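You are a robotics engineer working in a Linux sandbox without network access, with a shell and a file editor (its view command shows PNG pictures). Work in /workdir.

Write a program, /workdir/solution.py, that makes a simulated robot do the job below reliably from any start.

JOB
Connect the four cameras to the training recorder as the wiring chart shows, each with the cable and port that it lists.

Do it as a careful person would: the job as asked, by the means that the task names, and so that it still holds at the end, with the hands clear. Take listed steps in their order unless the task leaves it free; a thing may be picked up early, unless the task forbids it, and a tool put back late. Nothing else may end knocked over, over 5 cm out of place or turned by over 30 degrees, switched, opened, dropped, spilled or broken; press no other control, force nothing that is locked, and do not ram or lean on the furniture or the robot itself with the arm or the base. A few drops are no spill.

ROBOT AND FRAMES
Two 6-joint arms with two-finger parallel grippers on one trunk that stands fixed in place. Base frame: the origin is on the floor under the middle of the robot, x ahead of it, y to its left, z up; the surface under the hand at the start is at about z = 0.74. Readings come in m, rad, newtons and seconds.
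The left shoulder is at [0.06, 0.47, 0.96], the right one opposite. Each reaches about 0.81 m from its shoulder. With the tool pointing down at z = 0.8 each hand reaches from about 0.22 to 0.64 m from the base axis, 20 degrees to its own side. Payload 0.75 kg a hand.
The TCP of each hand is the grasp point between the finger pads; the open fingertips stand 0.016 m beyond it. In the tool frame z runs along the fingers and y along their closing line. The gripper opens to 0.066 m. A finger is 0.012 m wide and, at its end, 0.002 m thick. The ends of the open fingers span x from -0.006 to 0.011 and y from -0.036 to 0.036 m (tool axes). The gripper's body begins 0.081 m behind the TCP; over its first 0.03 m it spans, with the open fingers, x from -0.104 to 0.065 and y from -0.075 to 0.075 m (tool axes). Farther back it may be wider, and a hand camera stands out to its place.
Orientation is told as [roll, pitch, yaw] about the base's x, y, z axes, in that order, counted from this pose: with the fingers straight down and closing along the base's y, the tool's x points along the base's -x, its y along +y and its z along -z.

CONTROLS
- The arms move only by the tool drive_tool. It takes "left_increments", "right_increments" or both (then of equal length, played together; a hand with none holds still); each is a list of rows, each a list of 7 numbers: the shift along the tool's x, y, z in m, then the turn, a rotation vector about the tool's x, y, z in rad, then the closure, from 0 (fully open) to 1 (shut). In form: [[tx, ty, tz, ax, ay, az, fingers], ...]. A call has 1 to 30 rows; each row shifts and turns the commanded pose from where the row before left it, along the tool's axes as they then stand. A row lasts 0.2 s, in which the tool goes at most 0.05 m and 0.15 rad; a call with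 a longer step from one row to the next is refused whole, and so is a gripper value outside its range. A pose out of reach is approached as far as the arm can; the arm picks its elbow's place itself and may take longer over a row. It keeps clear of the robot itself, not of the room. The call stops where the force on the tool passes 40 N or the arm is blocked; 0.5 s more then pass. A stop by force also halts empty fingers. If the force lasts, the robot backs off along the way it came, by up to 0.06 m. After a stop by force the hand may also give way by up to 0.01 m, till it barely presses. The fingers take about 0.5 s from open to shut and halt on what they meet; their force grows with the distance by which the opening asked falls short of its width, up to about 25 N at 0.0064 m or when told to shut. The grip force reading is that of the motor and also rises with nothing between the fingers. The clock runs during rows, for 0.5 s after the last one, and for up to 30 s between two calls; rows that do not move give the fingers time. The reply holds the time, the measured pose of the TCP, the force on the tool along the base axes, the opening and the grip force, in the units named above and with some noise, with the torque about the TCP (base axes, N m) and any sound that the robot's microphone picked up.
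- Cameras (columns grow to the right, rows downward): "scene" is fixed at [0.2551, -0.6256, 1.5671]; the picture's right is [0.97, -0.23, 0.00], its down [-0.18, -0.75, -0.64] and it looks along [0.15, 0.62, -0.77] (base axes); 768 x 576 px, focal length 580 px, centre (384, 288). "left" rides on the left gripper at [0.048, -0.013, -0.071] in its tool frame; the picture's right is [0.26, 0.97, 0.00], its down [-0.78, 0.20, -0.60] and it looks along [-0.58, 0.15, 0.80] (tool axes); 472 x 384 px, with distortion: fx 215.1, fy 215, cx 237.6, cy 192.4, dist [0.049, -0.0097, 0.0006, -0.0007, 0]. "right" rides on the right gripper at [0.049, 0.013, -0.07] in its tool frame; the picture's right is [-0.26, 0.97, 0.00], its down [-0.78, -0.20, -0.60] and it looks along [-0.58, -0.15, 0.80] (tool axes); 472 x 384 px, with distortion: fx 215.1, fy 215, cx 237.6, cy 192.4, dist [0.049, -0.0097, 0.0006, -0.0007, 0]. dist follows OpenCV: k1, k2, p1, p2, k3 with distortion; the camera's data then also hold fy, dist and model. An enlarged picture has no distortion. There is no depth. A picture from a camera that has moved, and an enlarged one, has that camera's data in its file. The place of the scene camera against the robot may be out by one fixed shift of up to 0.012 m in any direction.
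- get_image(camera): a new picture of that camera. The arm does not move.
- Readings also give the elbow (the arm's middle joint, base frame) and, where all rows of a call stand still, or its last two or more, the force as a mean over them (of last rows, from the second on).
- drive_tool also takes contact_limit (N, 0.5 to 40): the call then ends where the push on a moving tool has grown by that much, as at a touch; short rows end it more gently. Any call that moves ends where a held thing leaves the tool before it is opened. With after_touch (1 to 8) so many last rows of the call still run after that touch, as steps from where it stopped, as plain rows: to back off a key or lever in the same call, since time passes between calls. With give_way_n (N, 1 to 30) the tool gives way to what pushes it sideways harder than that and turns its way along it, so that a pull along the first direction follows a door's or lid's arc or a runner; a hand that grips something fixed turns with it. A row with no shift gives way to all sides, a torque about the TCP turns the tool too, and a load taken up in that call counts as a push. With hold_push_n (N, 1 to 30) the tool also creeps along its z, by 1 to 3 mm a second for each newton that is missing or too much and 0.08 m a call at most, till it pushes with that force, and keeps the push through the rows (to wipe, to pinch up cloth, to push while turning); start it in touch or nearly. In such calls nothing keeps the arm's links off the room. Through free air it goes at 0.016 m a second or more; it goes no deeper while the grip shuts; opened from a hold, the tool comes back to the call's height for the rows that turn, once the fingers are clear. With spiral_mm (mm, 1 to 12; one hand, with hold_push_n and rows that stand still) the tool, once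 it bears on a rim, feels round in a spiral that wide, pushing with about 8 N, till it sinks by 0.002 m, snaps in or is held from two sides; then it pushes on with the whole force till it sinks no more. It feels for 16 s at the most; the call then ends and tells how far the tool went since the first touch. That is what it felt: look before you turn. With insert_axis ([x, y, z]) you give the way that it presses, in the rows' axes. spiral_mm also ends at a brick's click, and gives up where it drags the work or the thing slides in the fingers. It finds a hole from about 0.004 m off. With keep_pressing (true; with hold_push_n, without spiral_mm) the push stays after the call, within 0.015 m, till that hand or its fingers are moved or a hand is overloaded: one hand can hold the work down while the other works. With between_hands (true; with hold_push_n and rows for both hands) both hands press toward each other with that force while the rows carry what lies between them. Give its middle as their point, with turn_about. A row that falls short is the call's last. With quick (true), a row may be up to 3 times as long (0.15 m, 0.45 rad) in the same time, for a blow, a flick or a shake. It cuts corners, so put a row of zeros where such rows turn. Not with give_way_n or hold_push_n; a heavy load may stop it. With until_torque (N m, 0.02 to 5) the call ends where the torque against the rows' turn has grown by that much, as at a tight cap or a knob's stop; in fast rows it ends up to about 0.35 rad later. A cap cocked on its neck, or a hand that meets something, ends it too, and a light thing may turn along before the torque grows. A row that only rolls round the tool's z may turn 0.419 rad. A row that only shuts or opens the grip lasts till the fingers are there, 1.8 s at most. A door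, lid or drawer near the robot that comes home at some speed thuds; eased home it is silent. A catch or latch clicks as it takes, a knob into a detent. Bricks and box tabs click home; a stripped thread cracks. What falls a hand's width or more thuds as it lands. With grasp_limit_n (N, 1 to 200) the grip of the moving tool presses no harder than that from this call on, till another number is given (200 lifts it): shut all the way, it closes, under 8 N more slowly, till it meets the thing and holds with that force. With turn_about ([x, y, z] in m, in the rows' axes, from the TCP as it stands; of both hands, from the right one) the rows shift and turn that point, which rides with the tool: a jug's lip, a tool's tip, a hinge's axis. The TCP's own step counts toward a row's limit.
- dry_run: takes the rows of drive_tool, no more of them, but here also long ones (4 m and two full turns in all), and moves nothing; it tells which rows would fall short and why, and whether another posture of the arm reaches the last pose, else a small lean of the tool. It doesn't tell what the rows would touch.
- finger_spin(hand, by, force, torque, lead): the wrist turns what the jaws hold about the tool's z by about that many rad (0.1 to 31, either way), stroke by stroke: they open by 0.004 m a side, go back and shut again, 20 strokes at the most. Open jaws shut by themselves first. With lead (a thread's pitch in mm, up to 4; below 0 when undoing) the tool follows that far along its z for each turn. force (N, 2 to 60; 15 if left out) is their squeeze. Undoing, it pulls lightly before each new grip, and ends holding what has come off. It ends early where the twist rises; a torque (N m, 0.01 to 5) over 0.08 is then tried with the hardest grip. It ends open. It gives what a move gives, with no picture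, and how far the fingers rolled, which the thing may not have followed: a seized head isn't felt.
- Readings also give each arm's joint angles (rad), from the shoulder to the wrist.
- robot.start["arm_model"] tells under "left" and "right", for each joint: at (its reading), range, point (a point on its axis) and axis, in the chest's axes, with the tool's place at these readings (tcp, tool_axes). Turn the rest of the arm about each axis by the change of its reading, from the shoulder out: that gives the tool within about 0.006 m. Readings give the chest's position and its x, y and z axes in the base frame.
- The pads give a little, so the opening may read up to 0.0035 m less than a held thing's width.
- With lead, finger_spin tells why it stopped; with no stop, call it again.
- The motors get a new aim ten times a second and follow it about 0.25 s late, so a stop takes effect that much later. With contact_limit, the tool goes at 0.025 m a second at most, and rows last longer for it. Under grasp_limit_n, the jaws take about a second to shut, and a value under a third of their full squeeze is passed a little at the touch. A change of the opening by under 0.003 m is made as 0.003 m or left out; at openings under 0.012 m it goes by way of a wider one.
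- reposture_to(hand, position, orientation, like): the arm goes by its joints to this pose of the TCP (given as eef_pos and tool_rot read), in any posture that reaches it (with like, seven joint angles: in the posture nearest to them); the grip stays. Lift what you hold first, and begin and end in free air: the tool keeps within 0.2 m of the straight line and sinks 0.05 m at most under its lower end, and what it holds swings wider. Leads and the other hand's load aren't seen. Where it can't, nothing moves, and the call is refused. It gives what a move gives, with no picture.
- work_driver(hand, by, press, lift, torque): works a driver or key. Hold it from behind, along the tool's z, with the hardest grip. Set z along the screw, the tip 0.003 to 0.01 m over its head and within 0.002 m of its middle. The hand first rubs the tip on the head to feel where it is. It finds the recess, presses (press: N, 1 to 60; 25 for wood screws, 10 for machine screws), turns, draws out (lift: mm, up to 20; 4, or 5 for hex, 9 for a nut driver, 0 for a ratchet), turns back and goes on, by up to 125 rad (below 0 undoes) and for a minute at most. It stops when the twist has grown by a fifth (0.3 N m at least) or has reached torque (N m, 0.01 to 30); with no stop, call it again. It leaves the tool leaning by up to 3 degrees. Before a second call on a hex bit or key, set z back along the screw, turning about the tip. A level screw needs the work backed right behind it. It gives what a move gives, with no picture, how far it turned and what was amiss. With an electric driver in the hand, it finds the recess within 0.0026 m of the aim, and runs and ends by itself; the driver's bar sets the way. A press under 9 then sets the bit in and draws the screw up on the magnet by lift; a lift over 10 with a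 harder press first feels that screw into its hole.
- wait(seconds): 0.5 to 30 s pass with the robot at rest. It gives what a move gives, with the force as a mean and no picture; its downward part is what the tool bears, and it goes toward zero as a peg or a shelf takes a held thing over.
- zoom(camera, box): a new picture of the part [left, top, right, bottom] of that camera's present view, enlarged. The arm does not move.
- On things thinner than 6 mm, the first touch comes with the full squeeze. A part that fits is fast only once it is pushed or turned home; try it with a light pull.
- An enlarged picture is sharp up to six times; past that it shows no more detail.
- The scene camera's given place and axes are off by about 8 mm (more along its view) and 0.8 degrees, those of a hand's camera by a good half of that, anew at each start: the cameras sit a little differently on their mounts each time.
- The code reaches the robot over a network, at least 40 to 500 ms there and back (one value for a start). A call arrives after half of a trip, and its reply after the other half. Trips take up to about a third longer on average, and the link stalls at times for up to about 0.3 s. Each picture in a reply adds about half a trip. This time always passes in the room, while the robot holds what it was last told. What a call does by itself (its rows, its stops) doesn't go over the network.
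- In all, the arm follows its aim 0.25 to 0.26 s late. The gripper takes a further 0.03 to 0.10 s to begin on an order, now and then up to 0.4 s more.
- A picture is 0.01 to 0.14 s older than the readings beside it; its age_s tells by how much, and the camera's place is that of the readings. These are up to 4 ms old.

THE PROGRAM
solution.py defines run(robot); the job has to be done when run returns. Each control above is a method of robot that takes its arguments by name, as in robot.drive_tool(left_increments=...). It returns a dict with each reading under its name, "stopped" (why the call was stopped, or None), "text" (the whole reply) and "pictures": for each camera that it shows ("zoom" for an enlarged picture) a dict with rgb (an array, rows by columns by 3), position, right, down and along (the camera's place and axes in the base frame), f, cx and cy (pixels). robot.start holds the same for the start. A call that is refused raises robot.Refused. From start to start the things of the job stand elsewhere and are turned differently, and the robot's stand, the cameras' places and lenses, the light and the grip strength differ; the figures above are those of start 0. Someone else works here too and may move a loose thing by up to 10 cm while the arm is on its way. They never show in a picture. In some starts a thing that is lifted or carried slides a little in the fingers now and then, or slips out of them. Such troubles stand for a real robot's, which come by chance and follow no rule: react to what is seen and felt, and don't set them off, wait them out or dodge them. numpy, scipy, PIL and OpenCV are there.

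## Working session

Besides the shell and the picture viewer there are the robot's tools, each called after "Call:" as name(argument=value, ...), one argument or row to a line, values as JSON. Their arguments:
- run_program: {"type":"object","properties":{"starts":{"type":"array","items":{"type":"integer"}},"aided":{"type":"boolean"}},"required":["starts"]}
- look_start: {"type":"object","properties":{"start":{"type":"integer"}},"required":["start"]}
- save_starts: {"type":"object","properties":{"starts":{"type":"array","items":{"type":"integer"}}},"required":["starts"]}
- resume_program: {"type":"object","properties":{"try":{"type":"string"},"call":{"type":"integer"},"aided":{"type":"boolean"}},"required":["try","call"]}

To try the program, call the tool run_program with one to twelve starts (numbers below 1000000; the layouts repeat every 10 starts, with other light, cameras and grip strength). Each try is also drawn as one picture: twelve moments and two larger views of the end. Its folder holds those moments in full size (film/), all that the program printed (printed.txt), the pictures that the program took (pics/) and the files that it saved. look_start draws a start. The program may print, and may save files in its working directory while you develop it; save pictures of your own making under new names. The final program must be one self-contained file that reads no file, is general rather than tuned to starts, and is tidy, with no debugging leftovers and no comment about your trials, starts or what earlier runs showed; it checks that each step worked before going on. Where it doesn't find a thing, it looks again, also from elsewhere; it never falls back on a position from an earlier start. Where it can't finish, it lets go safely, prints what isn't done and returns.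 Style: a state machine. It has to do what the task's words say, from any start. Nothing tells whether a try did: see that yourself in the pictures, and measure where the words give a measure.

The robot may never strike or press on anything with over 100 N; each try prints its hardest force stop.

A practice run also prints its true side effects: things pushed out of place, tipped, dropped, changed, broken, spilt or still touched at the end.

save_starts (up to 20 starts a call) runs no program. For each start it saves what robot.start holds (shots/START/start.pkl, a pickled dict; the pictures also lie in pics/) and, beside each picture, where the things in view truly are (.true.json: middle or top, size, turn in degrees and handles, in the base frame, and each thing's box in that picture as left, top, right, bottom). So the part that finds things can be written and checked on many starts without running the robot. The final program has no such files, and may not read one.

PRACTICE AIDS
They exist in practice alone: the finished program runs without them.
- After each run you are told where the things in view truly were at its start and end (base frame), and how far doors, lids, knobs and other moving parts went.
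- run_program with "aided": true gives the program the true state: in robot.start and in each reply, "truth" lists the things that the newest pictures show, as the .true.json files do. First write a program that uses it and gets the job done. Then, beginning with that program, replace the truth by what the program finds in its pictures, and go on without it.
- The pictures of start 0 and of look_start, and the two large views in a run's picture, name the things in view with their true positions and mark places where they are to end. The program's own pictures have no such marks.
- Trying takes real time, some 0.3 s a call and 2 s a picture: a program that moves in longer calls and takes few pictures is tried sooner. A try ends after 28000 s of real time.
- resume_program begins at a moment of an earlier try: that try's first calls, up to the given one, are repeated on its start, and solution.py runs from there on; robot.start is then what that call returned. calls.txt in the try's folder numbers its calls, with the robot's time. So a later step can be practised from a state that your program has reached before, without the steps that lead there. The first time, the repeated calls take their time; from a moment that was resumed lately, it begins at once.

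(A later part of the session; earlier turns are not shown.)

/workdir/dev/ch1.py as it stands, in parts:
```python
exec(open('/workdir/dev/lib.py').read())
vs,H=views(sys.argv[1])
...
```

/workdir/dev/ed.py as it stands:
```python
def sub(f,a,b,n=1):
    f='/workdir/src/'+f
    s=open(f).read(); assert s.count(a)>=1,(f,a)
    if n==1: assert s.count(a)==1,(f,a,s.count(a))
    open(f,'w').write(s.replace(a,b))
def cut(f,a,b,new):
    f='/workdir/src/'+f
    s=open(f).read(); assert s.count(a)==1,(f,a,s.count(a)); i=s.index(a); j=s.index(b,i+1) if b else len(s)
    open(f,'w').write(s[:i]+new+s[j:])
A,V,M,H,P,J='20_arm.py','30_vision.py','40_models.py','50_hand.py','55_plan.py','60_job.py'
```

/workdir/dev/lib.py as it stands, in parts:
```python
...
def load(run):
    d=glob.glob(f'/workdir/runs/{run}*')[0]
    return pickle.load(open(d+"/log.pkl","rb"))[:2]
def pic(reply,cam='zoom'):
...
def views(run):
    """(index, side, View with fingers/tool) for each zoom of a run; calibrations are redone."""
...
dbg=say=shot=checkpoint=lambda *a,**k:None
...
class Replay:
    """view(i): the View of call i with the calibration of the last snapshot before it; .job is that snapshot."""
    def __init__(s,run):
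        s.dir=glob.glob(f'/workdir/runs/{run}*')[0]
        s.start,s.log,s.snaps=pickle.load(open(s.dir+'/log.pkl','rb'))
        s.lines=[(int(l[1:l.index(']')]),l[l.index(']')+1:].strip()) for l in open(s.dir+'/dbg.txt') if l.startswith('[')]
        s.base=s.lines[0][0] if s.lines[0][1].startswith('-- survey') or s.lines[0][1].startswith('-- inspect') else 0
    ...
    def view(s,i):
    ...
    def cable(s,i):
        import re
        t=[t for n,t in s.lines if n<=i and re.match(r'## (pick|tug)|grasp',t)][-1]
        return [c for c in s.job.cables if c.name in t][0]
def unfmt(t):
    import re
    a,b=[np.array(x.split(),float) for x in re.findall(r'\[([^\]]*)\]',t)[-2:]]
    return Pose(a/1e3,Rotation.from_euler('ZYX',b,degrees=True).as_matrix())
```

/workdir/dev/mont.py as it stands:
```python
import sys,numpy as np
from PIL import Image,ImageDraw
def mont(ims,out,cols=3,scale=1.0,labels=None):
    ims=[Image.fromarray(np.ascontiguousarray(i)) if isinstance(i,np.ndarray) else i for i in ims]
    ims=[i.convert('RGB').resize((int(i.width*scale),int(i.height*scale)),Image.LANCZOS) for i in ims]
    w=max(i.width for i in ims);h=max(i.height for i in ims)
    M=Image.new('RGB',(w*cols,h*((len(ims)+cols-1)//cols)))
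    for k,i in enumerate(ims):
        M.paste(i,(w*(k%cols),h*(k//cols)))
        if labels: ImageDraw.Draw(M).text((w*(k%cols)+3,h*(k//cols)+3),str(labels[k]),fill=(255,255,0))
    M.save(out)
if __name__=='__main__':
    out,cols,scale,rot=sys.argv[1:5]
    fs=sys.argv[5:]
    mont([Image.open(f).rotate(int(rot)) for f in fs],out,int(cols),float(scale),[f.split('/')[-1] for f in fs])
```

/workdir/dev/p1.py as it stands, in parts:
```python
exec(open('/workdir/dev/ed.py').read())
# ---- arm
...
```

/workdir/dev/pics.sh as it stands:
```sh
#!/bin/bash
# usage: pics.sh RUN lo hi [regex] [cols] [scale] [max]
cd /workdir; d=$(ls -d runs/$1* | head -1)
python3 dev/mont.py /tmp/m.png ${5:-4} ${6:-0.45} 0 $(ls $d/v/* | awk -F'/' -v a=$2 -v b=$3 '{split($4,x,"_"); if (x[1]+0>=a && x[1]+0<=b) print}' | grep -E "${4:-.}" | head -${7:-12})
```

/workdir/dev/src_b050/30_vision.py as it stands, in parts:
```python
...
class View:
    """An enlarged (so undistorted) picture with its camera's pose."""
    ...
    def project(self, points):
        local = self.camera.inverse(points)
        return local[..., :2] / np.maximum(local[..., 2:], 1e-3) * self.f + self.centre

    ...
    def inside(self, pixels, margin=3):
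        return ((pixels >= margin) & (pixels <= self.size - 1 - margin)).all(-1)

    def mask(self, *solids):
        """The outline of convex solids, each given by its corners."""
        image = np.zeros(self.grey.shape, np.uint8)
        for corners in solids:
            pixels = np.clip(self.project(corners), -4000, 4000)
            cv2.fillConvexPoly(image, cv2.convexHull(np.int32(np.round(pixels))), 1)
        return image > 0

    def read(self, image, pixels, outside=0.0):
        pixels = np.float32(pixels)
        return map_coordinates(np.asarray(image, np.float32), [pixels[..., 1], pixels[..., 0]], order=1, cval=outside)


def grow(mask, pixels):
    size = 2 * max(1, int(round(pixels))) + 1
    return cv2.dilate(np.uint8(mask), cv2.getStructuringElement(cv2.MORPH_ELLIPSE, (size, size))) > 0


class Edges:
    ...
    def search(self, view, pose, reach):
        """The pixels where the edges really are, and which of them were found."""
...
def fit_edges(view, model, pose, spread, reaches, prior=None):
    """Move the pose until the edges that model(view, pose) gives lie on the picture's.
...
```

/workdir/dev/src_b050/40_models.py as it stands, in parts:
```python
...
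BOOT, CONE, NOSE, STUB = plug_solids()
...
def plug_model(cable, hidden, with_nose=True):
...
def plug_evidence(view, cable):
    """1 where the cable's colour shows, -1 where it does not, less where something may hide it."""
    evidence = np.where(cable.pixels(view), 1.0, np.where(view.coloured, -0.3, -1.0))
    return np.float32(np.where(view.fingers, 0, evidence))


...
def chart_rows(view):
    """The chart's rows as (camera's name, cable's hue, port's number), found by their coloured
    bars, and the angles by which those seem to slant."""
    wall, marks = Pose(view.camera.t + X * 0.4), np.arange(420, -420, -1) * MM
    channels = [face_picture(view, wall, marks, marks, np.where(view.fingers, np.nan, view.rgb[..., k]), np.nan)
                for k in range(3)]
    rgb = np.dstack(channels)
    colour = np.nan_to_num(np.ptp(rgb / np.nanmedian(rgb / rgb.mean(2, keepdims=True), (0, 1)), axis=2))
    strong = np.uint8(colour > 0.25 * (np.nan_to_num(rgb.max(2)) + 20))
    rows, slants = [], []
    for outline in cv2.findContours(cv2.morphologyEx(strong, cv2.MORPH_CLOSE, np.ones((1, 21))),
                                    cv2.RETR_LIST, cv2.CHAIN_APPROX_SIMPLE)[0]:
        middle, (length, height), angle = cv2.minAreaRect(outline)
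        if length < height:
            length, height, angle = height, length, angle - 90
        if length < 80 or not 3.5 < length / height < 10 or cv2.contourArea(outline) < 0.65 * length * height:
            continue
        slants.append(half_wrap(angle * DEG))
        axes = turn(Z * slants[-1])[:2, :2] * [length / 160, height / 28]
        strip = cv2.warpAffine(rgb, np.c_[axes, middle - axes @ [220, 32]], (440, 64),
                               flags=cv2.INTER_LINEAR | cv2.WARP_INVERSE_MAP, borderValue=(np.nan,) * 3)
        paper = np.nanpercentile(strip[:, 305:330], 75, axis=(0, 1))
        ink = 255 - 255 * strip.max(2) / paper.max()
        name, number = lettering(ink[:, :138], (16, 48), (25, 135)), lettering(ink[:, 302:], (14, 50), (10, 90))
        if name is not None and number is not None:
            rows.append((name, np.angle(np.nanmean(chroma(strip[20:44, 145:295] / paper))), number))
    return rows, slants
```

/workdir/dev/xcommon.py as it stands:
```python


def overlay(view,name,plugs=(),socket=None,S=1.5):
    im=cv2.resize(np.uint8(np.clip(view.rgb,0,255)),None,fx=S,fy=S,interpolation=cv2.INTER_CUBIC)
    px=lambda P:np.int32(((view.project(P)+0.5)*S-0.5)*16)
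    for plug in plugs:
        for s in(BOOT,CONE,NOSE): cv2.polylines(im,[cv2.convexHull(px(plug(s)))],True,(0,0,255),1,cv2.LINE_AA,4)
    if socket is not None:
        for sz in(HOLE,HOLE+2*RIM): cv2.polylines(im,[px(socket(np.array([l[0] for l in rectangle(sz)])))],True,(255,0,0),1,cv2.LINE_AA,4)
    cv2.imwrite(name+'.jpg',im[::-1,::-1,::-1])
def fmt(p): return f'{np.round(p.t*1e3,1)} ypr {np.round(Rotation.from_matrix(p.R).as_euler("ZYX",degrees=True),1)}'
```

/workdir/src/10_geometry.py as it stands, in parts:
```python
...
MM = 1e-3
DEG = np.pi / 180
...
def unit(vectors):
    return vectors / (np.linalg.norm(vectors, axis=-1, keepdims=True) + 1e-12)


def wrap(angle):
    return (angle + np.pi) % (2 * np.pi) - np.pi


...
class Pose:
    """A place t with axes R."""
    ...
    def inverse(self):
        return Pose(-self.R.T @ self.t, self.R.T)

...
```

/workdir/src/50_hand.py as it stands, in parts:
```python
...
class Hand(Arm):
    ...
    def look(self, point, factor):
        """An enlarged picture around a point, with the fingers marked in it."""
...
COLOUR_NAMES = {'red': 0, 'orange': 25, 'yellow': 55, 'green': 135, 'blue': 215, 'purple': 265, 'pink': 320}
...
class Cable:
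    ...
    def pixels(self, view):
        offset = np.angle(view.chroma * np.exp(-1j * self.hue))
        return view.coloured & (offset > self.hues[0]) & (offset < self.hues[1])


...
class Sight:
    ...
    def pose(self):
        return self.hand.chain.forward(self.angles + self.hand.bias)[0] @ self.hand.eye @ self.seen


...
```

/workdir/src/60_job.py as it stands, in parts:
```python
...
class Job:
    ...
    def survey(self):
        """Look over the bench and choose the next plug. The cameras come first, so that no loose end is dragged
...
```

View /tmp/m.png

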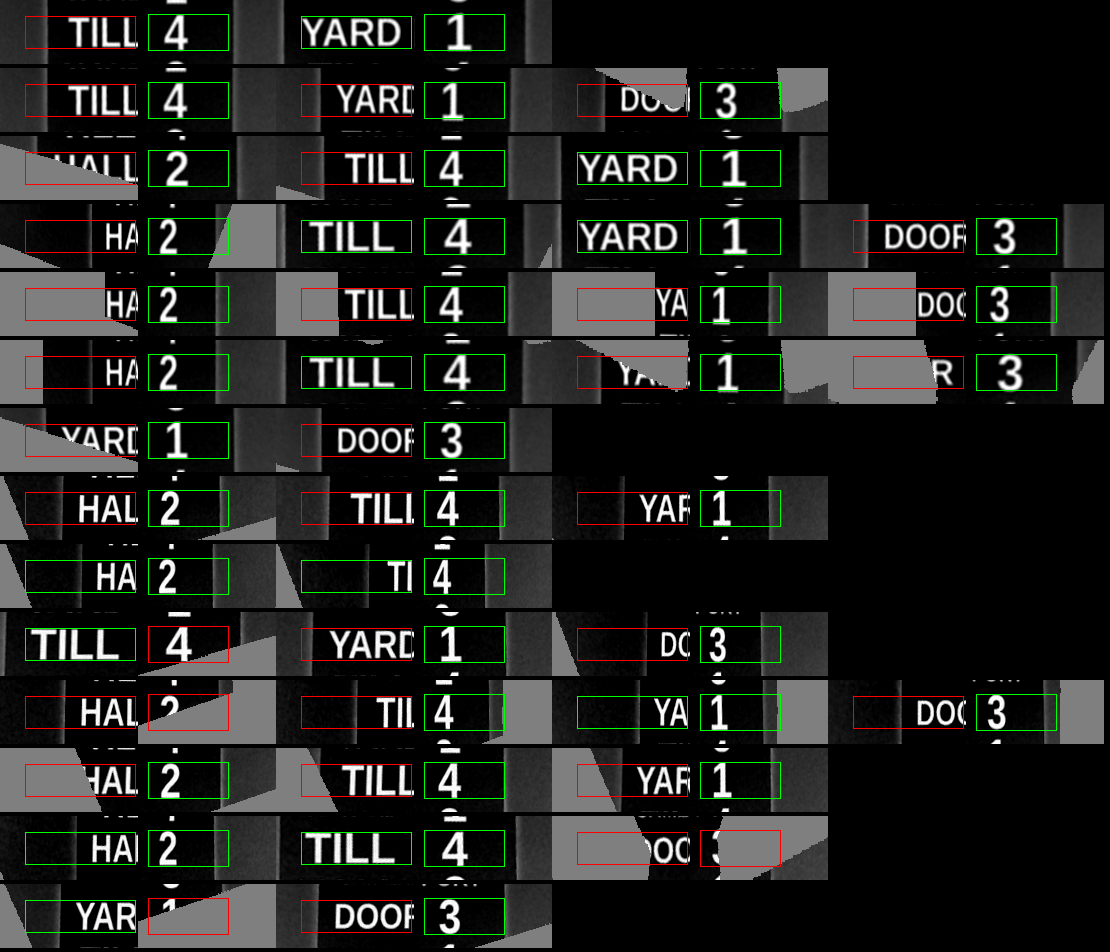

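```bash
cd /workdir && cat > dev/ch2.py <<'E'
exec(open('/workdir/dev/lib.py').read())
from multiprocessing import Pool
import re
def one(d):
    run=d.split('/')[-1]
    try:
        L=[(int(l[1:l.index(']')]),l) for l in open(d+'/dbg.txt') if re.match(r'\[\d+\] chart',l)]
        if not L: return None
        vs,H=views(run)
    except Exception as e: return None
    out=[]
    for i,side,f in vs:
        if i in [n for n,_ in L]:
            v=f(); out.append((v.rgb.astype(np.float16),v.camera.t,v.camera.R,v.f,v.centre,v.fingers))
    return run,out
ds=[d for d in sorted(glob.glob('/workdir/runs/0*')) if d.split('/')[-1][:3] in('030','033','036','039','045','050','051','054','055') and os.path.exists(d+'/log.pkl')]
with Pool(6) as p: R=[r for r in p.map(one,ds) if r]
pickle.dump(R,open('/tmp/charts.pkl','wb')); print(len(R),sum(len(o) for _,o in R))
E
nproc; free -g | head -2; ls runs | cut -c1-3 | uniq -c | awk '$1>3{printf "%s:%s ",$2,$1}'; time python3 dev/ch2.py
```

```text
2
               total        used        free      shared  buff/cache   available
Mem:               3           0           3           0           0           3
031:4 037:4 038:4 039:10 045:10 050:12 051:4 054:8 055:12 37 110
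real	0m32.360s
user	0m58.877s
sys	0m2.331s
```

```bash
cd /workdir && cat > dev/ch3.py <<'E'
exec(open('/workdir/dev/lib.py').read())
R=pickle.load(open('/tmp/charts.pkl','rb'))
tot=0; ref={}; sims=[]; per=[]
for run,out in R:
    cnt=[]
    for rgb,t,Rm,f,c,fing in out:
        v=View.__new__(View); v.rgb=np.float32(rgb); v.camera=Pose(t,Rm); v.f=f; v.centre=c; v.fingers=fing; v.size=np.array(fing.shape[::-1])
        rows,sl=chart_rows(v); cnt.append(f'{len(rows)}/{len(sl)}'); tot+=len(rows)
        for name,hue,num in rows:
            k=min(COLOUR_NAMES,key=lambda n:abs(wrap(COLOUR_NAMES[n]*DEG-hue)))
            ref.setdefault(k,[]).append((run,name,num,hue))
    per.append(run[-3:]+':'+','.join(cnt))
print(tot,' '.join(per))
for k,L in ref.items():
    m=unit(np.median([x[1] for x in L],0)); n=unit(np.median([x[2] for x in L],0))
    s=np.array([x[1]@m for x in L]); u=np.array([x[2]@n for x in L])
    print(k,len(L),'name min',np.sort(s)[:5].round(2).tolist(),'num min',np.sort(u)[:4].round(2).tolist(),'hue',np.percentile([x[3]/DEG for x in L],[0,50,100]))
E
python3 dev/ch3.py
python3 - <<'E'
exec(open('/workdir/dev/ed.py').read())
sub(M,"strong = np.uint8(colour > 0.25 * (np.nan_to_num(rgb.max(2)) + 20))","strong = np.uint8(colour > 0.25 * np.nanmedian(rgb.max(2)))")
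E
python3 dev/ch3.py
```

```text
310 127:3/4,3/4,4/4 140:4/4,3/4 141:4/4,4/4 142:3/4,3/4,4/4 143:4/4,4/4 144:4/4,3/4 145:4/4,3/4 146:3/4,3/4,4/4 147:3/4,3/4,4/4 148:3/4,3/4,2/4 149:4/4,2/4 153:3/4,1/4,2/4,4/4 159:3/4,1/4,3/4,3/4 141:4/4,4/4 143:4/4,4/4 146:3/4,3/4,4/4 149:4/4,2/4 140:4/4,3/4 141:4/4,4/4 142:3/4,3/4,4/4 143:4/4,4/4 144:4/4,3/4 146:3/4,3/4,4/4 148:3/4,3/4,2/4 149:4/4,2/4 160:4/4,3/4 161:3/4,2/4,3/4,3/4 162:2/4,2/4,2/4,2/4,0/4 163:1/2,0/3,1/3,2/4,0/4,1/4,0/2,0/3,2/2,0/3,1/4,0/3,2/3,0/2 164:3/4,3/4,3/4 165:4/4,4/4 166:3/4,3/4,2/4 167:3/4,3/4,3/4 168:3/4,3/4,2/4 169:4/4,3/4 173:3/4,2/4,2/4,4/4 179:4/4,3/4
orange 92 name min [0.02, 0.97, 0.98, 0.98, 0.98] num min [0.97, 0.98, 0.98, 0.98] hue [18.6 21.2 24.6]
green 92 name min [-0.04, 0.91, 0.93, 0.95, 0.95] num min [0.96, 0.97, 0.97, 0.97] hue [139.5 143.  147.3]
red 56 name min [0.96, 0.96, 0.97, 0.97, 0.97] num min [0.97, 0.98, 0.98, 0.98] hue [-2.3 -1.1 -0.4]
purple 70 name min [0.14, 0.21, 0.98, 0.98, 0.98] num min [0.96, 0.96, 0.97, 0.97] hue [-104.4 -100.5  -98.1]
348 127:3/4,3/4,4/4 140:4/4,3/4 141:4/4,4/4 142:3/4,3/4,4/4 143:4/4,4/4 144:4/4,3/4 145:4/4,3/4 146:3/4,3/4,4/4 147:3/4,3/4,4/4 148:3/4,3/4,2/4 149:4/4,3/4 153:3/4,2/4,3/4,4/4 159:3/4,2/4,3/4,3/4 141:4/4,4/4 143:4/4,4/4 146:3/4,3/4,4/4 149:4/4,3/4 140:4/4,3/4 141:4/4,4/4 142:3/4,3/4,4/4 143:4/4,4/4 144:4/4,3/4 146:3/4,3/4,4/4 148:3/4,3/4,2/4 149:4/4,3/4 160:4/4,3/4 161:3/4,2/4,3/4,3/4 162:3/4,3/4,1/4,4/4,3/4 163:4/4,3/4,3/4,4/4,0/4,2/4,1/2,4/4,3/4,2/4,3/4,3/4,2/4,1/2 164:3/4,3/4,3/4 165:4/4,4/4 166:3/4,3/4,3/4 167:2/4,3/4,3/4 168:3/4,3/4,2/4 169:4/4,3/4 173:3/4,2/4,3/4,4/4 179:4/4,3/4
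orange 105 name min [0.97, 0.98, 0.98, 0.98, 0.98] num min [0.98, 0.98, 0.98, 0.98] hue [18.6 21.5 24.7]
green 98 name min [0.94, 0.96, 0.96, 0.96, 0.97] num min [0.96, 0.98, 0.98, 0.98] hue [139.8 143.1 147.8]
red 65 name min [0.96, 0.97, 0.97, 0.98, 0.98] num min [0.96, 0.97, 0.97, 0.97] hue [-2.3 -1.   0.1]
purple 80 name min [0.98, 0.98, 0.98, 0.98, 0.98] num min [0.96, 0.96, 0.97, 0.97] hue [-104.7 -100.3  -97.9]
```

```bash
cd /workdir && cat src/20_arm.py
```

```text
# ---------------------------------------------------------------- arms

FULL_OPENING, FULL_SQUEEZE = 0.066, 200
JOINTS = [0, 1, 3, 4, 5, 6]
UPPER_ARM, UPPER_ARM_LEAN, FOREARM, WRIST_TO_TCP = 0.3059, 0.196, 0.3, 0.1997
LONGEST_REACH = 0.597
JOINT_STIFFNESS = np.array([172, 200, 270, 50, 100, 42])


class Chain:
    """Kinematics of one arm."""

    def __init__(self, model, chest):
        self.zero = np.array(model['at'])[JOINTS]
        self.limits = np.array(model['range'])[JOINTS]
        self.points = chest(np.array(model['point'])[JOINTS])
        self.axes = unit(np.array(model['axis'])[JOINTS] @ chest.R.T)
        self.tool = chest @ Pose(model['tcp'], orthonormal(np.array(model['tool_axes']).T))
        self.shoulder = self.points[1]

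    def forward(self, q):
        """The tool's pose and its Jacobian."""
        R, t, axes, points = np.eye(3), np.zeros(3), [], []
        for axis, point, angle in zip(self.axes, self.points, q - self.zero):
            axes.append(R @ axis)
            points.append(R @ point + t)
            joint = turn(axis * angle)
            t, R = t + R @ (point - joint @ point), R @ joint
        tool = Pose(t, R) @ self.tool
        return tool, np.vstack([np.cross(axes, tool.t - np.array(points)).T, np.transpose(axes)])

    def solve(self, pose, q):
        """The joint angles near q that give the pose, or None."""
        for _ in range(30):
            tool, J = self.forward(q)
            error = np.r_[pose.t - tool.t, turn_vector(pose.R @ tool.R.T)]
            if np.abs(error).max() < 1e-5:
                return q
            step = np.linalg.solve(J.T @ J + 1e-6 * np.eye(6), J.T @ error)
            q = q + step * min(1.0, 0.4 / np.abs(step).max())
        return None

    def elbow_up(self, pose, spare):
        """The joint angles for the pose, or None if it is out of easy reach or needs the wrist nearly straight."""
        x, y, z = pose(-Z * WRIST_TO_TCP) - self.shoulder
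        length, azimuth, slope = np.linalg.norm([x, y, z]), np.arctan2(y, x), np.arctan2(np.hypot(x, y), z)
        if length > LONGEST_REACH - spare or np.hypot(x, y) < 0.12:
            return None
        upper = slope - np.arccos((UPPER_ARM ** 2 + length ** 2 - FOREARM ** 2) / (2 * UPPER_ARM * length))
        fore = slope + np.arccos((FOREARM ** 2 + length ** 2 - UPPER_ARM ** 2) / (2 * FOREARM * length))
        R, way = (turn(Z * azimuth) @ turn(Y * fore)).T @ pose.R, np.sign(self.axes[0, 2])
        q = np.array([way * azimuth, upper - UPPER_ARM_LEAN, fore - upper + UPPER_ARM_LEAN,
                      way * np.arctan2(R[1, 2], R[0, 2]), np.arccos(np.clip(R[2, 2], -1, 1)),
                      way * np.arctan2(R[2, 1], -R[2, 0])])
        return q if q[4] > 0.08 and abs(q[3]) < 1.6 + 0.8 * q[4] else None

    def track(self, q, poses):
        """The joint angles from q on through the poses, or None."""
        path = [q]
        for pose in poses:
            path.append(self.solve(pose, path[-1]))
            if path[-1] is None:
                return None

    def swing(self, start, goal):
        """The tool's poses while all joints turn evenly from start to goal."""
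        poses = [self.forward(q)[0] for q in np.linspace(start, goal, 7)]
        length, angle = 6 * np.max([a.distance(b) for a, b in zip(poses, poses[1:])], 0)
        count = int(max(length / 0.04, angle / 0.13, np.abs(goal - start).max() / 0.15)) + 1
        return [self.forward(q)[0] for q in np.linspace(start, goal, count + 1)[1:]]


class Arm:
    """One arm with its gripper. Its joints are soft and stick within a band around their aim,
    so a fine move leads each joint by the edge of that band, and by more where it has to push.
    The joints really stand at their readings plus bias; the aim is told in terms of the readings."""

    def __init__(self, robot, side, readings):
        self.robot, self.side, self.readings = robot, side, readings
        self.sign = 1 if side == 'left' else -1
        chest = Pose(readings['chest position'], np.array(readings['chest axes']).T)
        self.chain = Chain(readings['arm_model'][side], chest)
        self.aim, self.bias = self.read_pose, np.zeros(6)
        self.closure = float(np.clip(1 - self.width / FULL_OPENING, 0, 1))
        self.upper_edge = np.array([3, 5, 7, 3, 0, 2]) * 1e-3
        self.shoulder_play = 0.074
        self.strain, self.heard = np.zeros(6), ''

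    @property
    def read_pose(self):
        R = Rotation.from_euler('xyz', self.readings[self.side + '_tool_rot']).as_matrix()
        return Pose(self.readings[self.side + '_eef_pos'], R @ FINGERS_DOWN)

    def angles_for(self, read_pose):
        """The joints' readings that go with a pose near the present one."""
        rough = np.array(self.readings[self.side + '_joint angles'])[JOINTS]
        fine = self.chain.solve(read_pose, rough)
        return rough if fine is None else fine

    @property
    def joints(self):
        return self.angles_for(self.read_pose) + self.bias

    @property
    def pose(self):
        return self.chain.forward(self.joints)[0]

    @property
    def width(self):
        return self.readings[self.side + '_width']

    @property
    def lead(self):
        """How far each joint's aim is ahead of the joint."""
        return self.angles_for(self.aim) - self.angles_for(self.read_pose)

    def posture(self, pose, spare=0.0):
        """The joint angles for the pose, or None if it leaves too little to spare of the reach or a joint's range."""
        q = self.chain.elbow_up(pose, spare)
        room = -1 if q is None else ((q - self.bias - self.chain.limits.T) * [[1], [-1]]).min()
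        return q if room > 0.06 + 10 * spare else None

    def lever(self, q):
        return max(0.25, abs(self.chain.forward(q)[1][2, 1]))

    def band(self, q):
        """The width of each joint's band; the shoulder's grows with the arm's weight on it."""
        return np.array([0.005, self.shoulder_play * self.lever(q), 0.011, 0.004, 0.005, 0.004])

    def aim_for(self, q):
        return self.chain.forward(q - self.bias + self.strain)[0]

    def drive(self, aims, rest=0, **options):
        """Pass through the aims, then rest for some rows; True if nothing stopped the arm."""
        aims = [pose for a, b in zip([self.aim] + aims, aims) for pose in a.line_to(b, 0.045, 0.14)]
        aims += (aims[-1:] or [self.aim]) * rest
        for first in range(0, len(aims), 30):
            rows = []
            for aim in aims[first:first + 30]:
                step = np.round(self.aim.step_to(aim), 4)
                rows.append([*map(float, step), self.closure])
                self.aim = self.aim.nudged(step)
            reply = self.robot.drive_tool(**{self.side + '_increments': rows}, **options)
            self.readings.update(reply)
            self.heard += reply.get('heard') or ''
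            fell_short = any(words in reply['text'] for words in ('out of reach', 'now the measured'))
            if reply['stopped'] or fell_short or self.aim.distance(self.read_pose)[0] > 0.06:
                self.aim, self.strain = self.read_pose, np.zeros(6)
                return False
        return True

    def open_to(self, width, rest=3):
        self.closure = round(float(np.clip(1 - width / FULL_OPENING, 0, 1)), 3)
        self.drive([], rest)

    def pinch(self, force=FULL_SQUEEZE):
        self.closure = 1.0
        self.drive([], 5, grasp_limit_n=force)

    def relax(self):
        """Stop pushing: aim each joint at the middle of its band."""
        q, self.strain = self.joints, np.zeros(6)
        self.drive([self.aim_for(q + self.upper_edge - self.band(q) / 2)], 1)

    def follow(self, poses, force=np.zeros(3), at=np.zeros(3), rest=1):
        """Pass through the poses, pushing with a force at a point of the tool.
        Gives the joints' planned path, or None if the arm was stopped."""
        path, aims = self.chain.track(self.joints, poses), []
        if path is None:
            return None
        lead = np.clip(self.lead - self.strain, self.upper_edge - self.band(path[0]), self.upper_edge)
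        tool, J = self.chain.forward(path[0])
        self.strain = J.T @ np.r_[force, np.cross(tool.R @ at, force)] / JOINT_STIFFNESS
        for step, q in zip(np.diff(path, axis=0), path[1:]):
            before, lead = lead, np.where(np.abs(step) > 2e-4, self.upper_edge - (step < 0) * self.band(q), lead)
            if not aims and np.abs(lead - before).max() > 0.02:
                aims.append(self.aim_for(path[0] + lead))
            aims.append(self.aim_for(q + lead))
        return path if self.drive(aims, rest) else None

    def move(self, poses):
        """Follow the poses through free air, and learn from where the joints come to rest."""
        path = self.follow(poses)
        if path is not None:
            self.learn_band(path)
        return path is not None

    def glide(self, goal, stride=0.012):
        return self.move(self.pose.line_to(goal, stride, 0.08))

    def learn_band(self, path):
        """A joint that has surely moved one way at last rests at that edge of its band."""
        q, lead, steps = self.joints, self.lead, np.diff(path, axis=0)
        way, band = np.sign(steps[-1]), self.band(q)
        onward = np.cumprod(steps[::-1] * way > -2e-4, axis=0)
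        run = (steps[::-1] * way * onward).sum(0)
        sure = (run > 0.004 + band / 3) | (onward[-1] > 0) & (run > 1e-3) & ((q - path[0]) * way > 2e-3)
        edge = np.where(sure, lead + (way < 0) * band, np.clip(self.upper_edge, lead, lead + band))
        if sure[1] and way[1] < 0:
            self.shoulder_play = np.clip(self.shoulder_play - 0.6 * (edge - self.upper_edge)[1] / self.lever(q), 0.03, 0.13)
            edge[1] = self.upper_edge[1]
        self.upper_edge = np.clip(self.upper_edge + 0.75 * (edge - self.upper_edge), -0.05, 0.05)

    def place(self, goal, tolerance=1.2 * MM, tries=3):
        """Bring the tool's reading close to the goal; False if something stops it."""
        for _ in range(tries):
            if not self.glide(goal):
                return False
            length, angle = self.pose.distance(goal)
            if length < tolerance and angle < tolerance * 20:
                break
        return True


# ---------------------------------------------------------------- keeping clear

def lattice(xs, ys, zs):
    return np.stack(np.meshgrid(xs, ys, zs), -1).reshape(-1, 3)


GRIPPER_BODY = np.vstack([
    lattice([-30, 30], np.linspace(-75, 75, 7), [-75, -110]),
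    lattice([-95], [-28, 0, 28], [-105]), lattice([-105], [-28, 0, 28], [-130]), lattice([-62], [-20, 20], [-90]),
    lattice([65], [-25, 0, 25], [-68, -92]), lattice([-42, 42], [-42, 0, 42], [-150, -200, -240])]) * MM
GRIPPER = np.vstack([GRIPPER_BODY] + [
    lattice([-2 - 0.331 * up, 8 + 0.209 * up], [-14 - 0.43 * up, 14 + 0.43 * up], [16 - up]) * MM for up in range(0, 57, 7)])
LADEN_GRIPPER = np.vstack([GRIPPER, [-0.02, 0, 0.024]])
STAND_X = 0.168
STAND_FOOT = np.array([0.165, 0, 0.76])
STAND = (Pose(), [-1, -1, 0], [STAND_X, 1, 0.89])


def clearance(boxes, points):
    """How far the points stay out of the boxes, each given by a pose and two corners."""
    gaps = []
    for pose, low, high in boxes:
        local = (points - pose.t) @ pose.R
        gaps.append(np.maximum(low - local, local - high).max(1).min())
    return min(gaps)
```

```bash
cd /workdir && cat > dev/g1.py <<'E'
exec(open('/workdir/dev/lib.py').read())
def gap_of(view,socket):
    cable=socket.cable
    model=plug_model(cable,view.fingers|grow(view.coloured&~cable.pixels(view),1),False)
    ev=plug_evidence(view,cable)
    fits=[]
    for back in (0,5,10):
        rough=socket.pose@Pose(-X*back*MM)
        fits.append(fit_edges(view,model,rough,[5*MM,2*MM,0.7*MM,0.02,0.02,0.04],(10,7,5,3,2,2)))
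    fit=max(fits,key=lambda f:f.count)
    return fit
out=[]
for run in sys.argv[1:]:
  for d in sorted(glob.glob(f'/workdir/runs/{run}*')):
    r=Replay(d.split('/')[-1]); line=d[-3:]+' '
    for f in sorted(glob.glob(d+'/v/*inspect*')):
        i=int(os.path.basename(f)[:4]); v=r.view(i)
        for s in r.job.sockets:
            if s.filled and v.inside(v.project(s.pose(BOOT))).all():
                own=s.cable.pixels(v); boot=v.mask(s.pose(BOOT))&~v.fingers&(own|~v.coloured)
                if boot.sum()<500: continue
                fit=gap_of(v,s); t=s.pose.inverse(fit.pose.t)/MM
                line+=f'{s.cable.name[0]}{"p" if s.framed else "c"}{t[0]:.1f},{t[2]:.1f}({fit.share:.1f}) '
    print(line)
E
time python3 dev/g1.py 051 055
```

```text
141 pc0.6,0.1(1.0) oc-0.4,-0.2(1.0) op-0.4,-0.1(1.0) rp-0.3,0.1(1.0) pp0.2,0.0(1.0) gp-0.6,0.1(1.0) rp-0.0,-0.1(1.0) gc0.2,-0.5(1.0) rc-0.2,0.1(1.0) 
143 rc0.5,-0.2(1.0) gc0.6,-0.5(1.0) pp0.6,0.1(1.0) gp0.5,-0.2(1.0) pp0.5,0.2(1.0) op-0.7,0.3(1.0) rp0.8,0.1(1.0) oc-0.7,-0.4(1.0) pc0.3,-0.1(1.0) 
146 pc-1.9,-1.1(1.0) oc-0.4,-0.8(1.0) op0.4,-0.0(1.0) rp1.0,-0.2(1.0) gp-0.7,0.4(1.0) rp0.6,0.2(0.9) pp-7.1,0.2(1.0) gc1.1,-0.3(1.0) rc0.5,-0.2(1.0) 
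149 pc-0.2,0.6(1.0) oc-0.2,-0.1(1.0) op0.4,0.2(1.0) rp1.2,0.1(0.9) pp0.4,-0.2(1.0) gp-0.1,-0.1(1.0) rp0.3,-0.2(1.0) gc-0.2,-0.3(1.0) rc0.1,0.0(1.0) 
160 rc0.4,-0.2(1.0) gc0.4,-0.0(1.0) pp0.4,0.5(0.9) gp0.8,0.1(1.0) pp0.4,0.1(1.0) op-0.2,0.3(1.0) rp0.7,-0.1(1.0) oc0.2,-0.1(1.0) pc0.4,0.4(1.0) 
161 pc-0.4,0.1(1.0) oc0.0,-0.3(1.0) op0.0,-0.1(1.0) rp-0.2,0.1(1.0) pp0.5,0.0(1.0) gp0.4,0.0(0.9) rp0.0,0.2(1.0) gc0.1,-0.5(1.0) rc-0.2,-0.1(1.0) 
162 rc0.1,-0.0(1.0) gc1.1,-0.4(1.0) gp0.7,-0.3(1.0) pp-1.0,0.2(1.0) op-0.2,0.4(0.9) pp-0.9,0.5(1.0) rp0.3,0.3(1.0) oc1.3,-0.1(1.0) pc0.7,0.1(1.0) 
163 gc0.8,-0.7(1.0) gp0.5,-0.2(1.0) pp-0.6,0.4(0.9) pp-0.5,0.5(0.9) op0.4,0.1(1.0) rp-0.8,-0.1(1.0) oc-0.1,-0.2(1.0) 
164 pc-0.8,0.1(1.0) oc-0.6,-0.2(1.0) op-0.3,-0.0(1.0) rp-0.1,0.1(1.0) gp-0.1,0.4(0.9) rp0.8,0.5(1.0) pp0.9,0.3(1.0) gc0.4,-0.5(1.0) rc0.6,-0.4(1.0) 
165 pc0.6,-0.2(1.0) oc0.2,-0.1(1.0) op0.6,0.4(1.0) rp0.7,0.4(1.0) pp0.4,0.1(1.0) gp0.3,0.1(1.0) rp0.2,0.3(1.0) gc0.7,-0.4(1.0) rc0.3,0.0(1.0) 
166 pc0.1,-0.6(1.0) oc0.2,-0.8(1.0) op0.7,0.1(1.0) rp0.8,0.2(1.0) gp0.1,0.1(1.0) rp0.5,0.2(1.0) pp0.1,0.1(1.0) gc0.6,-0.4(1.0) rc0.3,-0.0(1.0) 
167 rc-0.5,-0.1(1.0) gc0.9,-0.4(1.0) gp1.0,-0.4(0.9) pp0.3,0.2(1.0) op-0.6,0.2(1.0) rp0.2,-0.0(1.0) pp-0.5,0.1(1.0) oc0.5,-0.1(1.0) pc1.2,0.4(1.0) 
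168 pc0.6,-0.3(1.0) oc0.9,-0.4(1.0) op0.2,0.1(1.0) rp-0.2,0.3(1.0) gp0.6,-0.2(1.0) rp0.5,0.1(1.0) pp0.3,-0.0(1.0) gc1.1,-0.5(1.0) rc-0.3,-0.0(1.0) 
169 
173 pc-0.1,-0.3(1.0) oc0.3,-0.3(1.0) op-0.0,-0.4(1.0) pp0.7,0.2(1.0) op-0.3,0.1(1.0) rp0.8,-0.1(1.0) pp0.6,0.6(1.0) gp0.6,0.1(1.0) gc0.5,-0.3(1.0) rc-0.3,0.1(1.0) 
179 
real	0m9.284s
user	0m7.961s
sys	0m1.237s
```

```bash
cd /workdir && python3 - <<'E'
import glob,re,collections
T=collections.defaultdict(list)
for d in sorted(glob.glob('runs/0*')):
    n=d.split('/')[-1]
    if n[:3] not in('039','045','050','051','055'): continue
    L=open(d+'/dbg.txt').read()
    t=re.findall(r'-- (\w+) t (\d+)',L)
    s=int(n.split('start')[1])
    order=''.join(m[0].upper()+('c' if 'camera' in m[1] else 'p') for m in re.findall(r"## home the (\w)\w+ cable's (\w+)",L))
    T[s%10].append(f"{n[:3]}/{s}:{t[-1][1]}s,{L.count('-- survey')}p {order}")
for k in sorted(T): print(k,' | '.join(T[k]))
E
dev/pics.sh 055_start179 100 760 survey 5 0.36 30; ls runs/055_start179/v | grep survey | wc -l
```

```text
0 039/120:714s,14p RcPcGcOcOpPpRpGp | 045/130:1034s,14p RcPcGcOcOpPpRpGp | 050/140:766s,14p RcPcGcOcOpPpRpGp | 055/160:742s,12p PcOcRcGcOpGpRpPp
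1 039/121:988s,19p PcRcOcGcOpGpRpPp | 045/131:1324s,20p PcRcGcOcOpGpRpPp | 050/141:1588s,27p PcRcOcGcOpGpRpPp | 051/141:1150s,19p PcOcRcGcGpOpRpPp | 055/161:1086s,15p RcGcPcOcOpGpRpPp
2 039/122:810s,13p PcRcGcOcGpOpPpRp | 045/132:755s,12p PcRcGcOcGpOpPpRp | 050/142:1156s,18p PcRcGcOcPpOpRpGp | 055/162:987s,18p RcGcPcOcOpGpRpPp
3 039/123:1459s,27p RcPcGcOcGpRpOpPp | 045/133:2231s,43p PcRcGcOcGpOp | 050/143:2229s,46p PcRcGcOcGp | 050/153:1735s,33p PcRcGcOcGpPpRpOp | 051/143:860s,15p PcOcRcGcOpGpRpPp | 055/163:931s,14p OcGcOpRpGpPp | 055/173:937s,16p PcOcRcGcOpGpRpPp
4 039/124:1042s,20p PcRcOcGcOpRpGpPp | 045/134:1178s,20p PcRcOcGcOpRpGpPp | 050/144:1258s,19p PcRcOcGcOpGpRpPp | 055/164:1299s,20p RcGcPcOcOpGpRpPp
5 039/125:733s,13p RcPcOcGcGpOpPpRp | 045/135:694s,13p RcPcOcGcGpOpPpRp | 050/145:803s,12p RcPcOcGcGpOpPpRp | 055/165:778s,13p RcPcOcGcGpOpRpPp
6 039/126:958s,14p RcPcOcGcRpOpGpPp | 045/136:1096s,17p RcPcGcOcGpRpPpOp | 050/146:1482s,22p RcPcGcOcGpPpRpOpGp | 051/146:1004s,13p PcOcRcGcGpOpRpPp | 055/166:983s,17p PcOcRcGcOpGpRpPp
7 039/127:707s,11p PcRcGcOcGpOpRpPp | 045/137:704s,12p RcPcGcOcGpOpRpPp | 050/147:963s,14p RcPcGcOcOpGpPpRp | 055/167:1024s,15p PcRcOcGcGpOpRpPp
8 039/128:944s,13p RcPcGcOcGpOpRpPp | 045/138:743s,11p RcPcGcOcGpOpPpRp | 050/148:687s,12p RcPcGcOcGpOpPpRp | 055/168:853s,12p PcRcGcOcGpOpRpPp
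9 039/129:1511s,26p RcPcOcGcGpPpOpRp | 045/139:2243s,36p RcPcOcGcGpOpPpRp | 050/149:2246s,36p RcPcOcGcGpPpOpRp | 050/159:1548s,26p RcPcOcGcGpPpOpRp | 051/149:1660s,23p PcOcGcRcOpGpPpRp | 055/169:2218s,43p PcOcGcRcGpOpPp | 055/179:2234s,37p PcOcGcRcOpGpRp
199
```

```bash
cd /workdir && cat dev/mont.py; cat dev/top.py | head -50
```

```text
import sys,numpy as np
from PIL import Image,ImageDraw
def mont(ims,out,cols=3,scale=1.0,labels=None):
    ims=[Image.fromarray(np.ascontiguousarray(i)) if isinstance(i,np.ndarray) else i for i in ims]
    ims=[i.convert('RGB').resize((int(i.width*scale),int(i.height*scale)),Image.LANCZOS) for i in ims]
    w=max(i.width for i in ims);h=max(i.height for i in ims)
    M=Image.new('RGB',(w*cols,h*((len(ims)+cols-1)//cols)))
    for k,i in enumerate(ims):
        M.paste(i,(w*(k%cols),h*(k//cols)))
        if labels: ImageDraw.Draw(M).text((w*(k%cols)+3,h*(k//cols)+3),str(labels[k]),fill=(255,255,0))
    M.save(out)
if __name__=='__main__':
    out,cols,scale,rot=sys.argv[1:5]
    fs=sys.argv[5:]
    mont([Image.open(f).rotate(int(rot)) for f in fs],out,int(cols),float(scale),[f.split('/')[-1] for f in fs])
import sys,json,cv2,numpy as np
sys.path.insert(0,'/workdir/dev')
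exec(open('/workdir/dev/lib.py').read())
def topview(view,S=900):
    xs=np.arange(0.56,0.12,-1/S); ys=np.arange(0.56,-0.56,-1/S)
    P=np.stack([np.repeat(xs[:,None],len(ys),1),np.repeat(ys[None],len(xs),0),np.full((len(xs),len(ys)),0.745)],-1).reshape(-1,3)
    px=view.project(P).reshape(len(xs),len(ys),2).astype(np.float32)
    im=cv2.remap(np.uint8(np.clip(view.rgb,0,255)),px[...,0],px[...,1],cv2.INTER_CUBIC)
    f=cv2.remap(np.uint8(~view.fingers),px[...,0],px[...,1],cv2.INTER_NEAREST) if hasattr(view,'fingers') and view.fingers is not None else np.ones(im.shape[:2],np.uint8)
    return im,f>0
if __name__=='__main__':
    out=[]
    for s in range(10):
        R=Replay(f'050_start14{s}')
        first=min(R.snaps)
        R.view(first+2)
        job=R.job; rd=dict(R.start)
        for h in job.hands: h.readings=rd; h.robot=R
        best=None
        acc=None
        for i,e in enumerate(R.log[:first+5]):
            if e[0]!='zoom': rd.update(e[3]); continue
            R.e=e; h=[h for h in job.hands if h.side==e[2]['camera']][0]
            v=h.look(np.array([.4,0,.75]),2)
            if v.camera.R[2,2]>-0.3: continue
            im,f=topview(v)
            acc=im*0 if acc is None else acc
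            acc[f]=im[f]
        cv2.putText(acc,str(s),(5,30),0,1,(255,0,0),2)
        out.append(cv2.resize(acc,None,fx=.7,fy=.7,interpolation=cv2.INTER_AREA))
    cv2.imwrite('/tmp/m.png',np.vstack([np.hstack(out[k:k+2]) for k in range(0,10,2)])[...,::-1])
```

```bash
cd /workdir && cat > dev/story.py <<'E'
"""story.py RUN lo hi [cols] [S]: a top view stitched from each survey."""
exec(open('/workdir/dev/lib.py').read())
import re
def topview(view,S):
    xs=np.arange(0.53,0.13,-1/S); ys=np.arange(0.47,-0.47,-1/S)
    P=np.stack([np.repeat(xs[:,None],len(ys),1),np.repeat(ys[None],len(xs),0),np.full((len(xs),len(ys)),0.745)],-1).reshape(-1,3)
    px=view.project(P).reshape(len(xs),len(ys),2).astype(np.float32)
    im=cv2.remap(np.uint8(np.clip(view.rgb,0,255)),px[...,0],px[...,1],cv2.INTER_AREA)
    f=cv2.remap(np.uint8(~view.fingers),px[...,0],px[...,1],cv2.INTER_NEAREST)
    return im,f>0
R=Replay(sys.argv[1]); lo,hi=int(sys.argv[2]),int(sys.argv[3]); cols=int(sys.argv[4]) if len(sys.argv)>4 else 3; S=int(sys.argv[5]) if len(sys.argv)>5 else 520
groups=[]
for n,t in R.lines:
    if t.startswith('-- survey'): groups.append([n,[],''])
    elif t.startswith('survey') and groups: groups[-1][1].append(n)
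    elif re.match('## (pick|tug)',t) and groups and not groups[-1][2]:
        m=re.search(r"(pick|tug) the (\w)\w+ cable's (\w)",t); p=re.findall(r'\[([^\]]*)\]',t)[0].split()
        groups[-1][2]=(f'{m[1]} {m[2].upper()}{"c" if m[3]=="c" else "p"}',float(p[0]),float(p[1]))
out=[]
for n,idx,what in groups:
    if not lo<=n<=hi or not idx: continue
    acc=None
    for i in idx[::-1]:
        im,f=topview(R.view(i),S); acc=im*0 if acc is None else acc; acc[f]=im[f]
    acc=np.ascontiguousarray(acc)
    if what: cv2.circle(acc,(int((0.47-what[2])*S),int((0.53-what[1])*S)),9,(0,0,255),1)
    cv2.putText(acc,f'{n} {what[0] if what else ""}',(3,14),0,.5,(255,255,0),1); out.append(np.pad(acc,((0,3),(0,3),(0,0))))
while len(out)%cols: out.append(out[0]*0)
cv2.imwrite('/tmp/m.png',np.vstack([np.hstack(out[k:k+cols]) for k in range(0,len(out),cols)])[...,::-1])
E
python3 dev/story.py 055_start179 0 850
```

```text
(no output)
```

View /tmp/m.png

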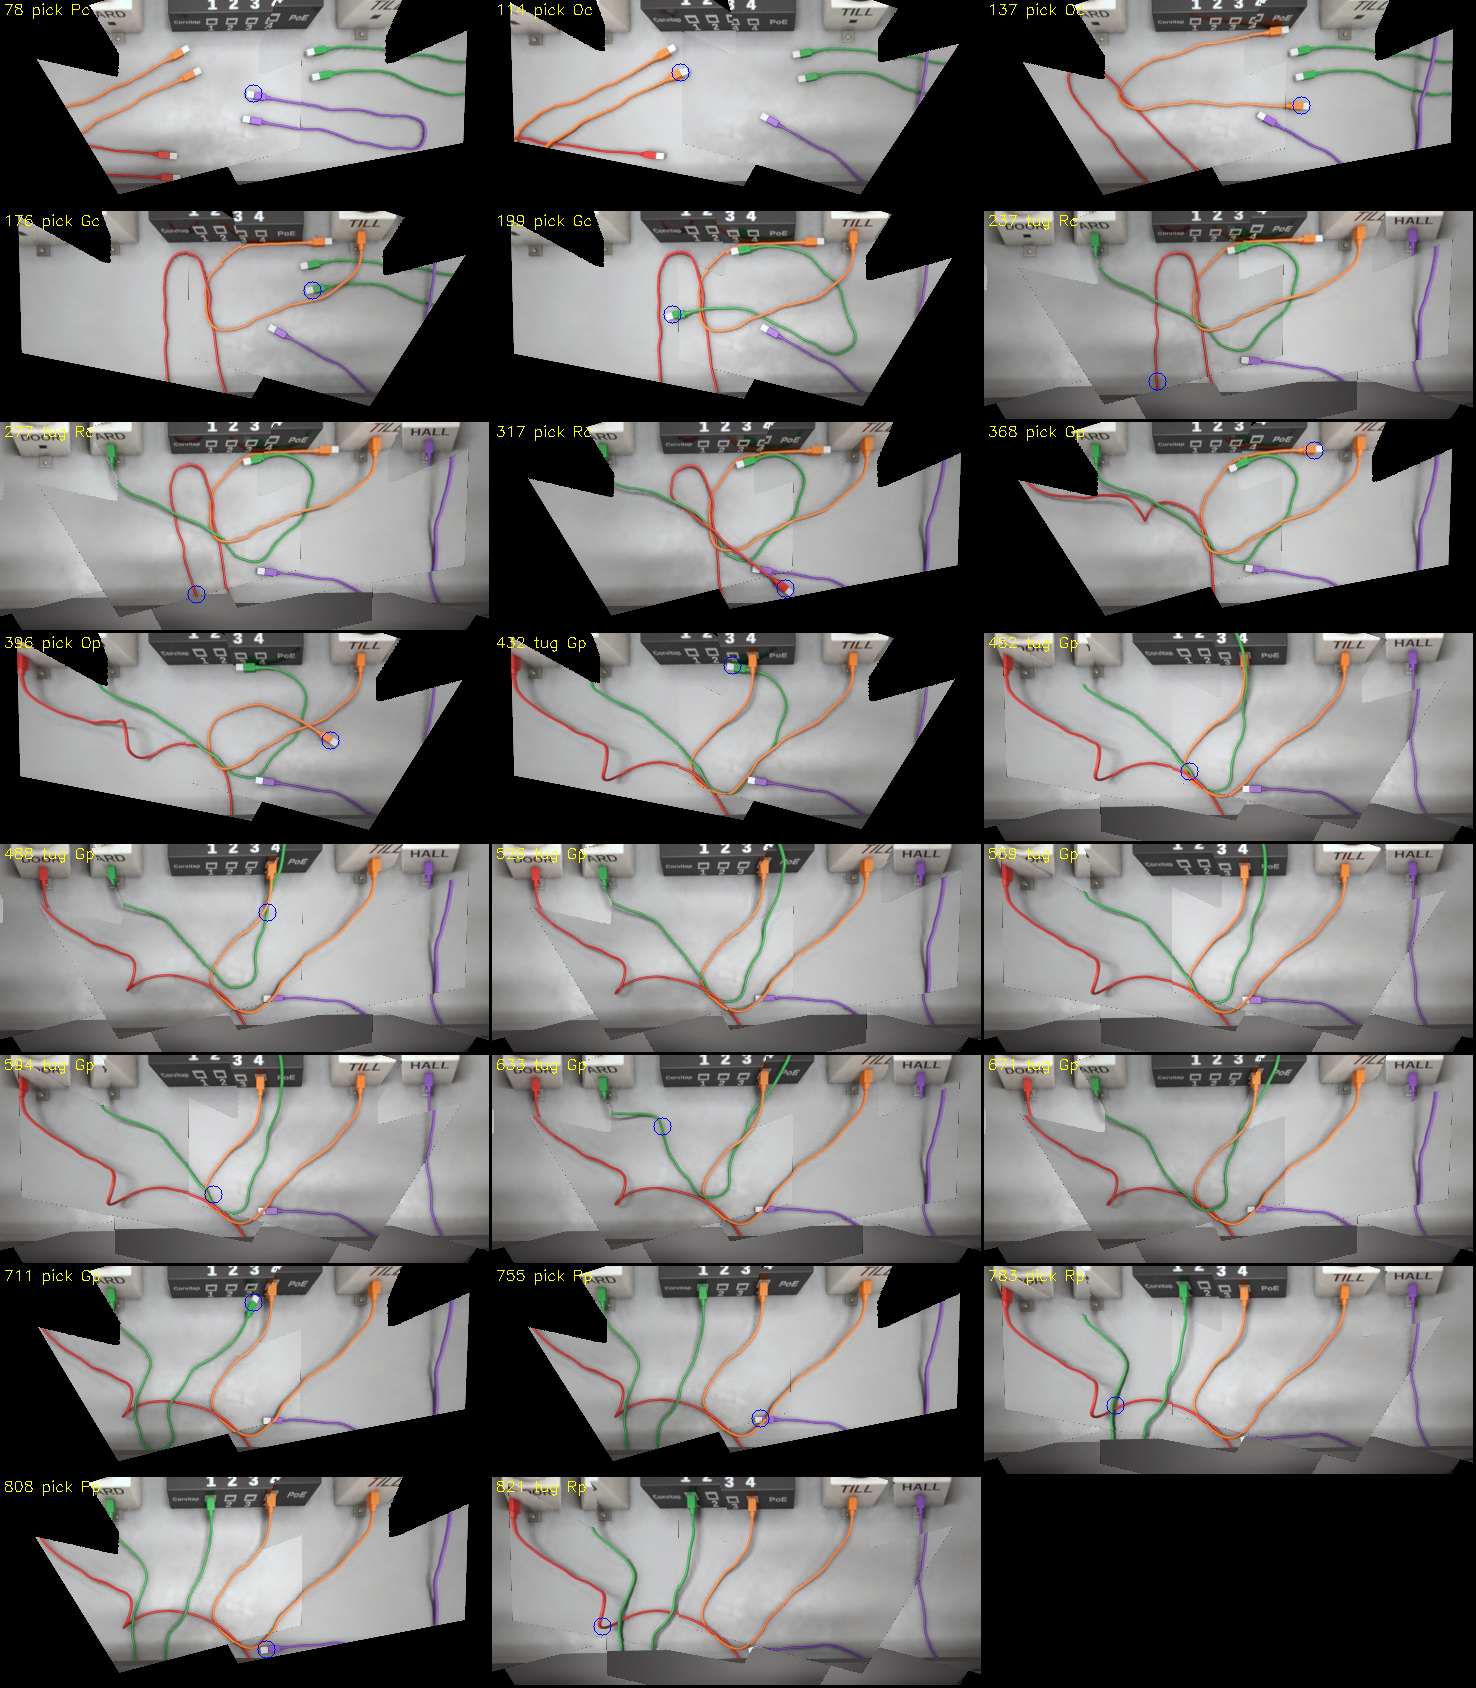

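```bash
cd /workdir && cat > dev/story0.py <<'E'
exec(open('/workdir/dev/lib.py').read())
def topview(view,S):
    xs=np.arange(0.55,0.13,-1/S); ys=np.arange(0.62,-0.62,-1/S)
    P=np.stack([np.repeat(xs[:,None],len(ys),1),np.repeat(ys[None],len(xs),0),np.full((len(xs),len(ys)),0.745)],-1).reshape(-1,3)
    px=view.project(P).reshape(len(xs),len(ys),2).astype(np.float32)
    im=cv2.remap(np.uint8(np.clip(view.rgb,0,255)),px[...,0],px[...,1],cv2.INTER_AREA)
    f=cv2.remap(np.uint8(~view.fingers),px[...,0],px[...,1],cv2.INTER_NEAREST)
    return im,f>0
out=[]
for s in (160,161,162,173,164,165,166,167,168,169):
    R=Replay(f'055_start{s}'); first=min(R.snaps); R.view(first+2); job=R.job; rd=dict(R.start)
    for h in job.hands: h.readings=rd; h.robot=R
    acc=None
    for i,e in enumerate(R.log[:first+4]):
        if e[0]!='zoom': rd.update(e[3]); continue
        if i<first-8: continue
        R.e=e; h=[h for h in job.hands if h.side==e[2]['camera']][0]
        v=h.look(np.array([.4,0,.75]),2)
        if v.camera.R[2,2]>-0.8: continue
        im,f=topview(v,560); acc=im*0 if acc is None else acc; f&=acc.max(2)==0; acc[f]=im[f]
    acc=np.ascontiguousarray(acc); cv2.putText(acc,str(s),(5,20),0,.6,(255,255,0),1); out.append(acc)
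cv2.imwrite('/tmp/m.png',np.vstack([np.hstack(out[k:k+2]) for k in range(0,10,2)])[...,::-1])
E
python3 dev/story0.py
```

```text
(no output)
```

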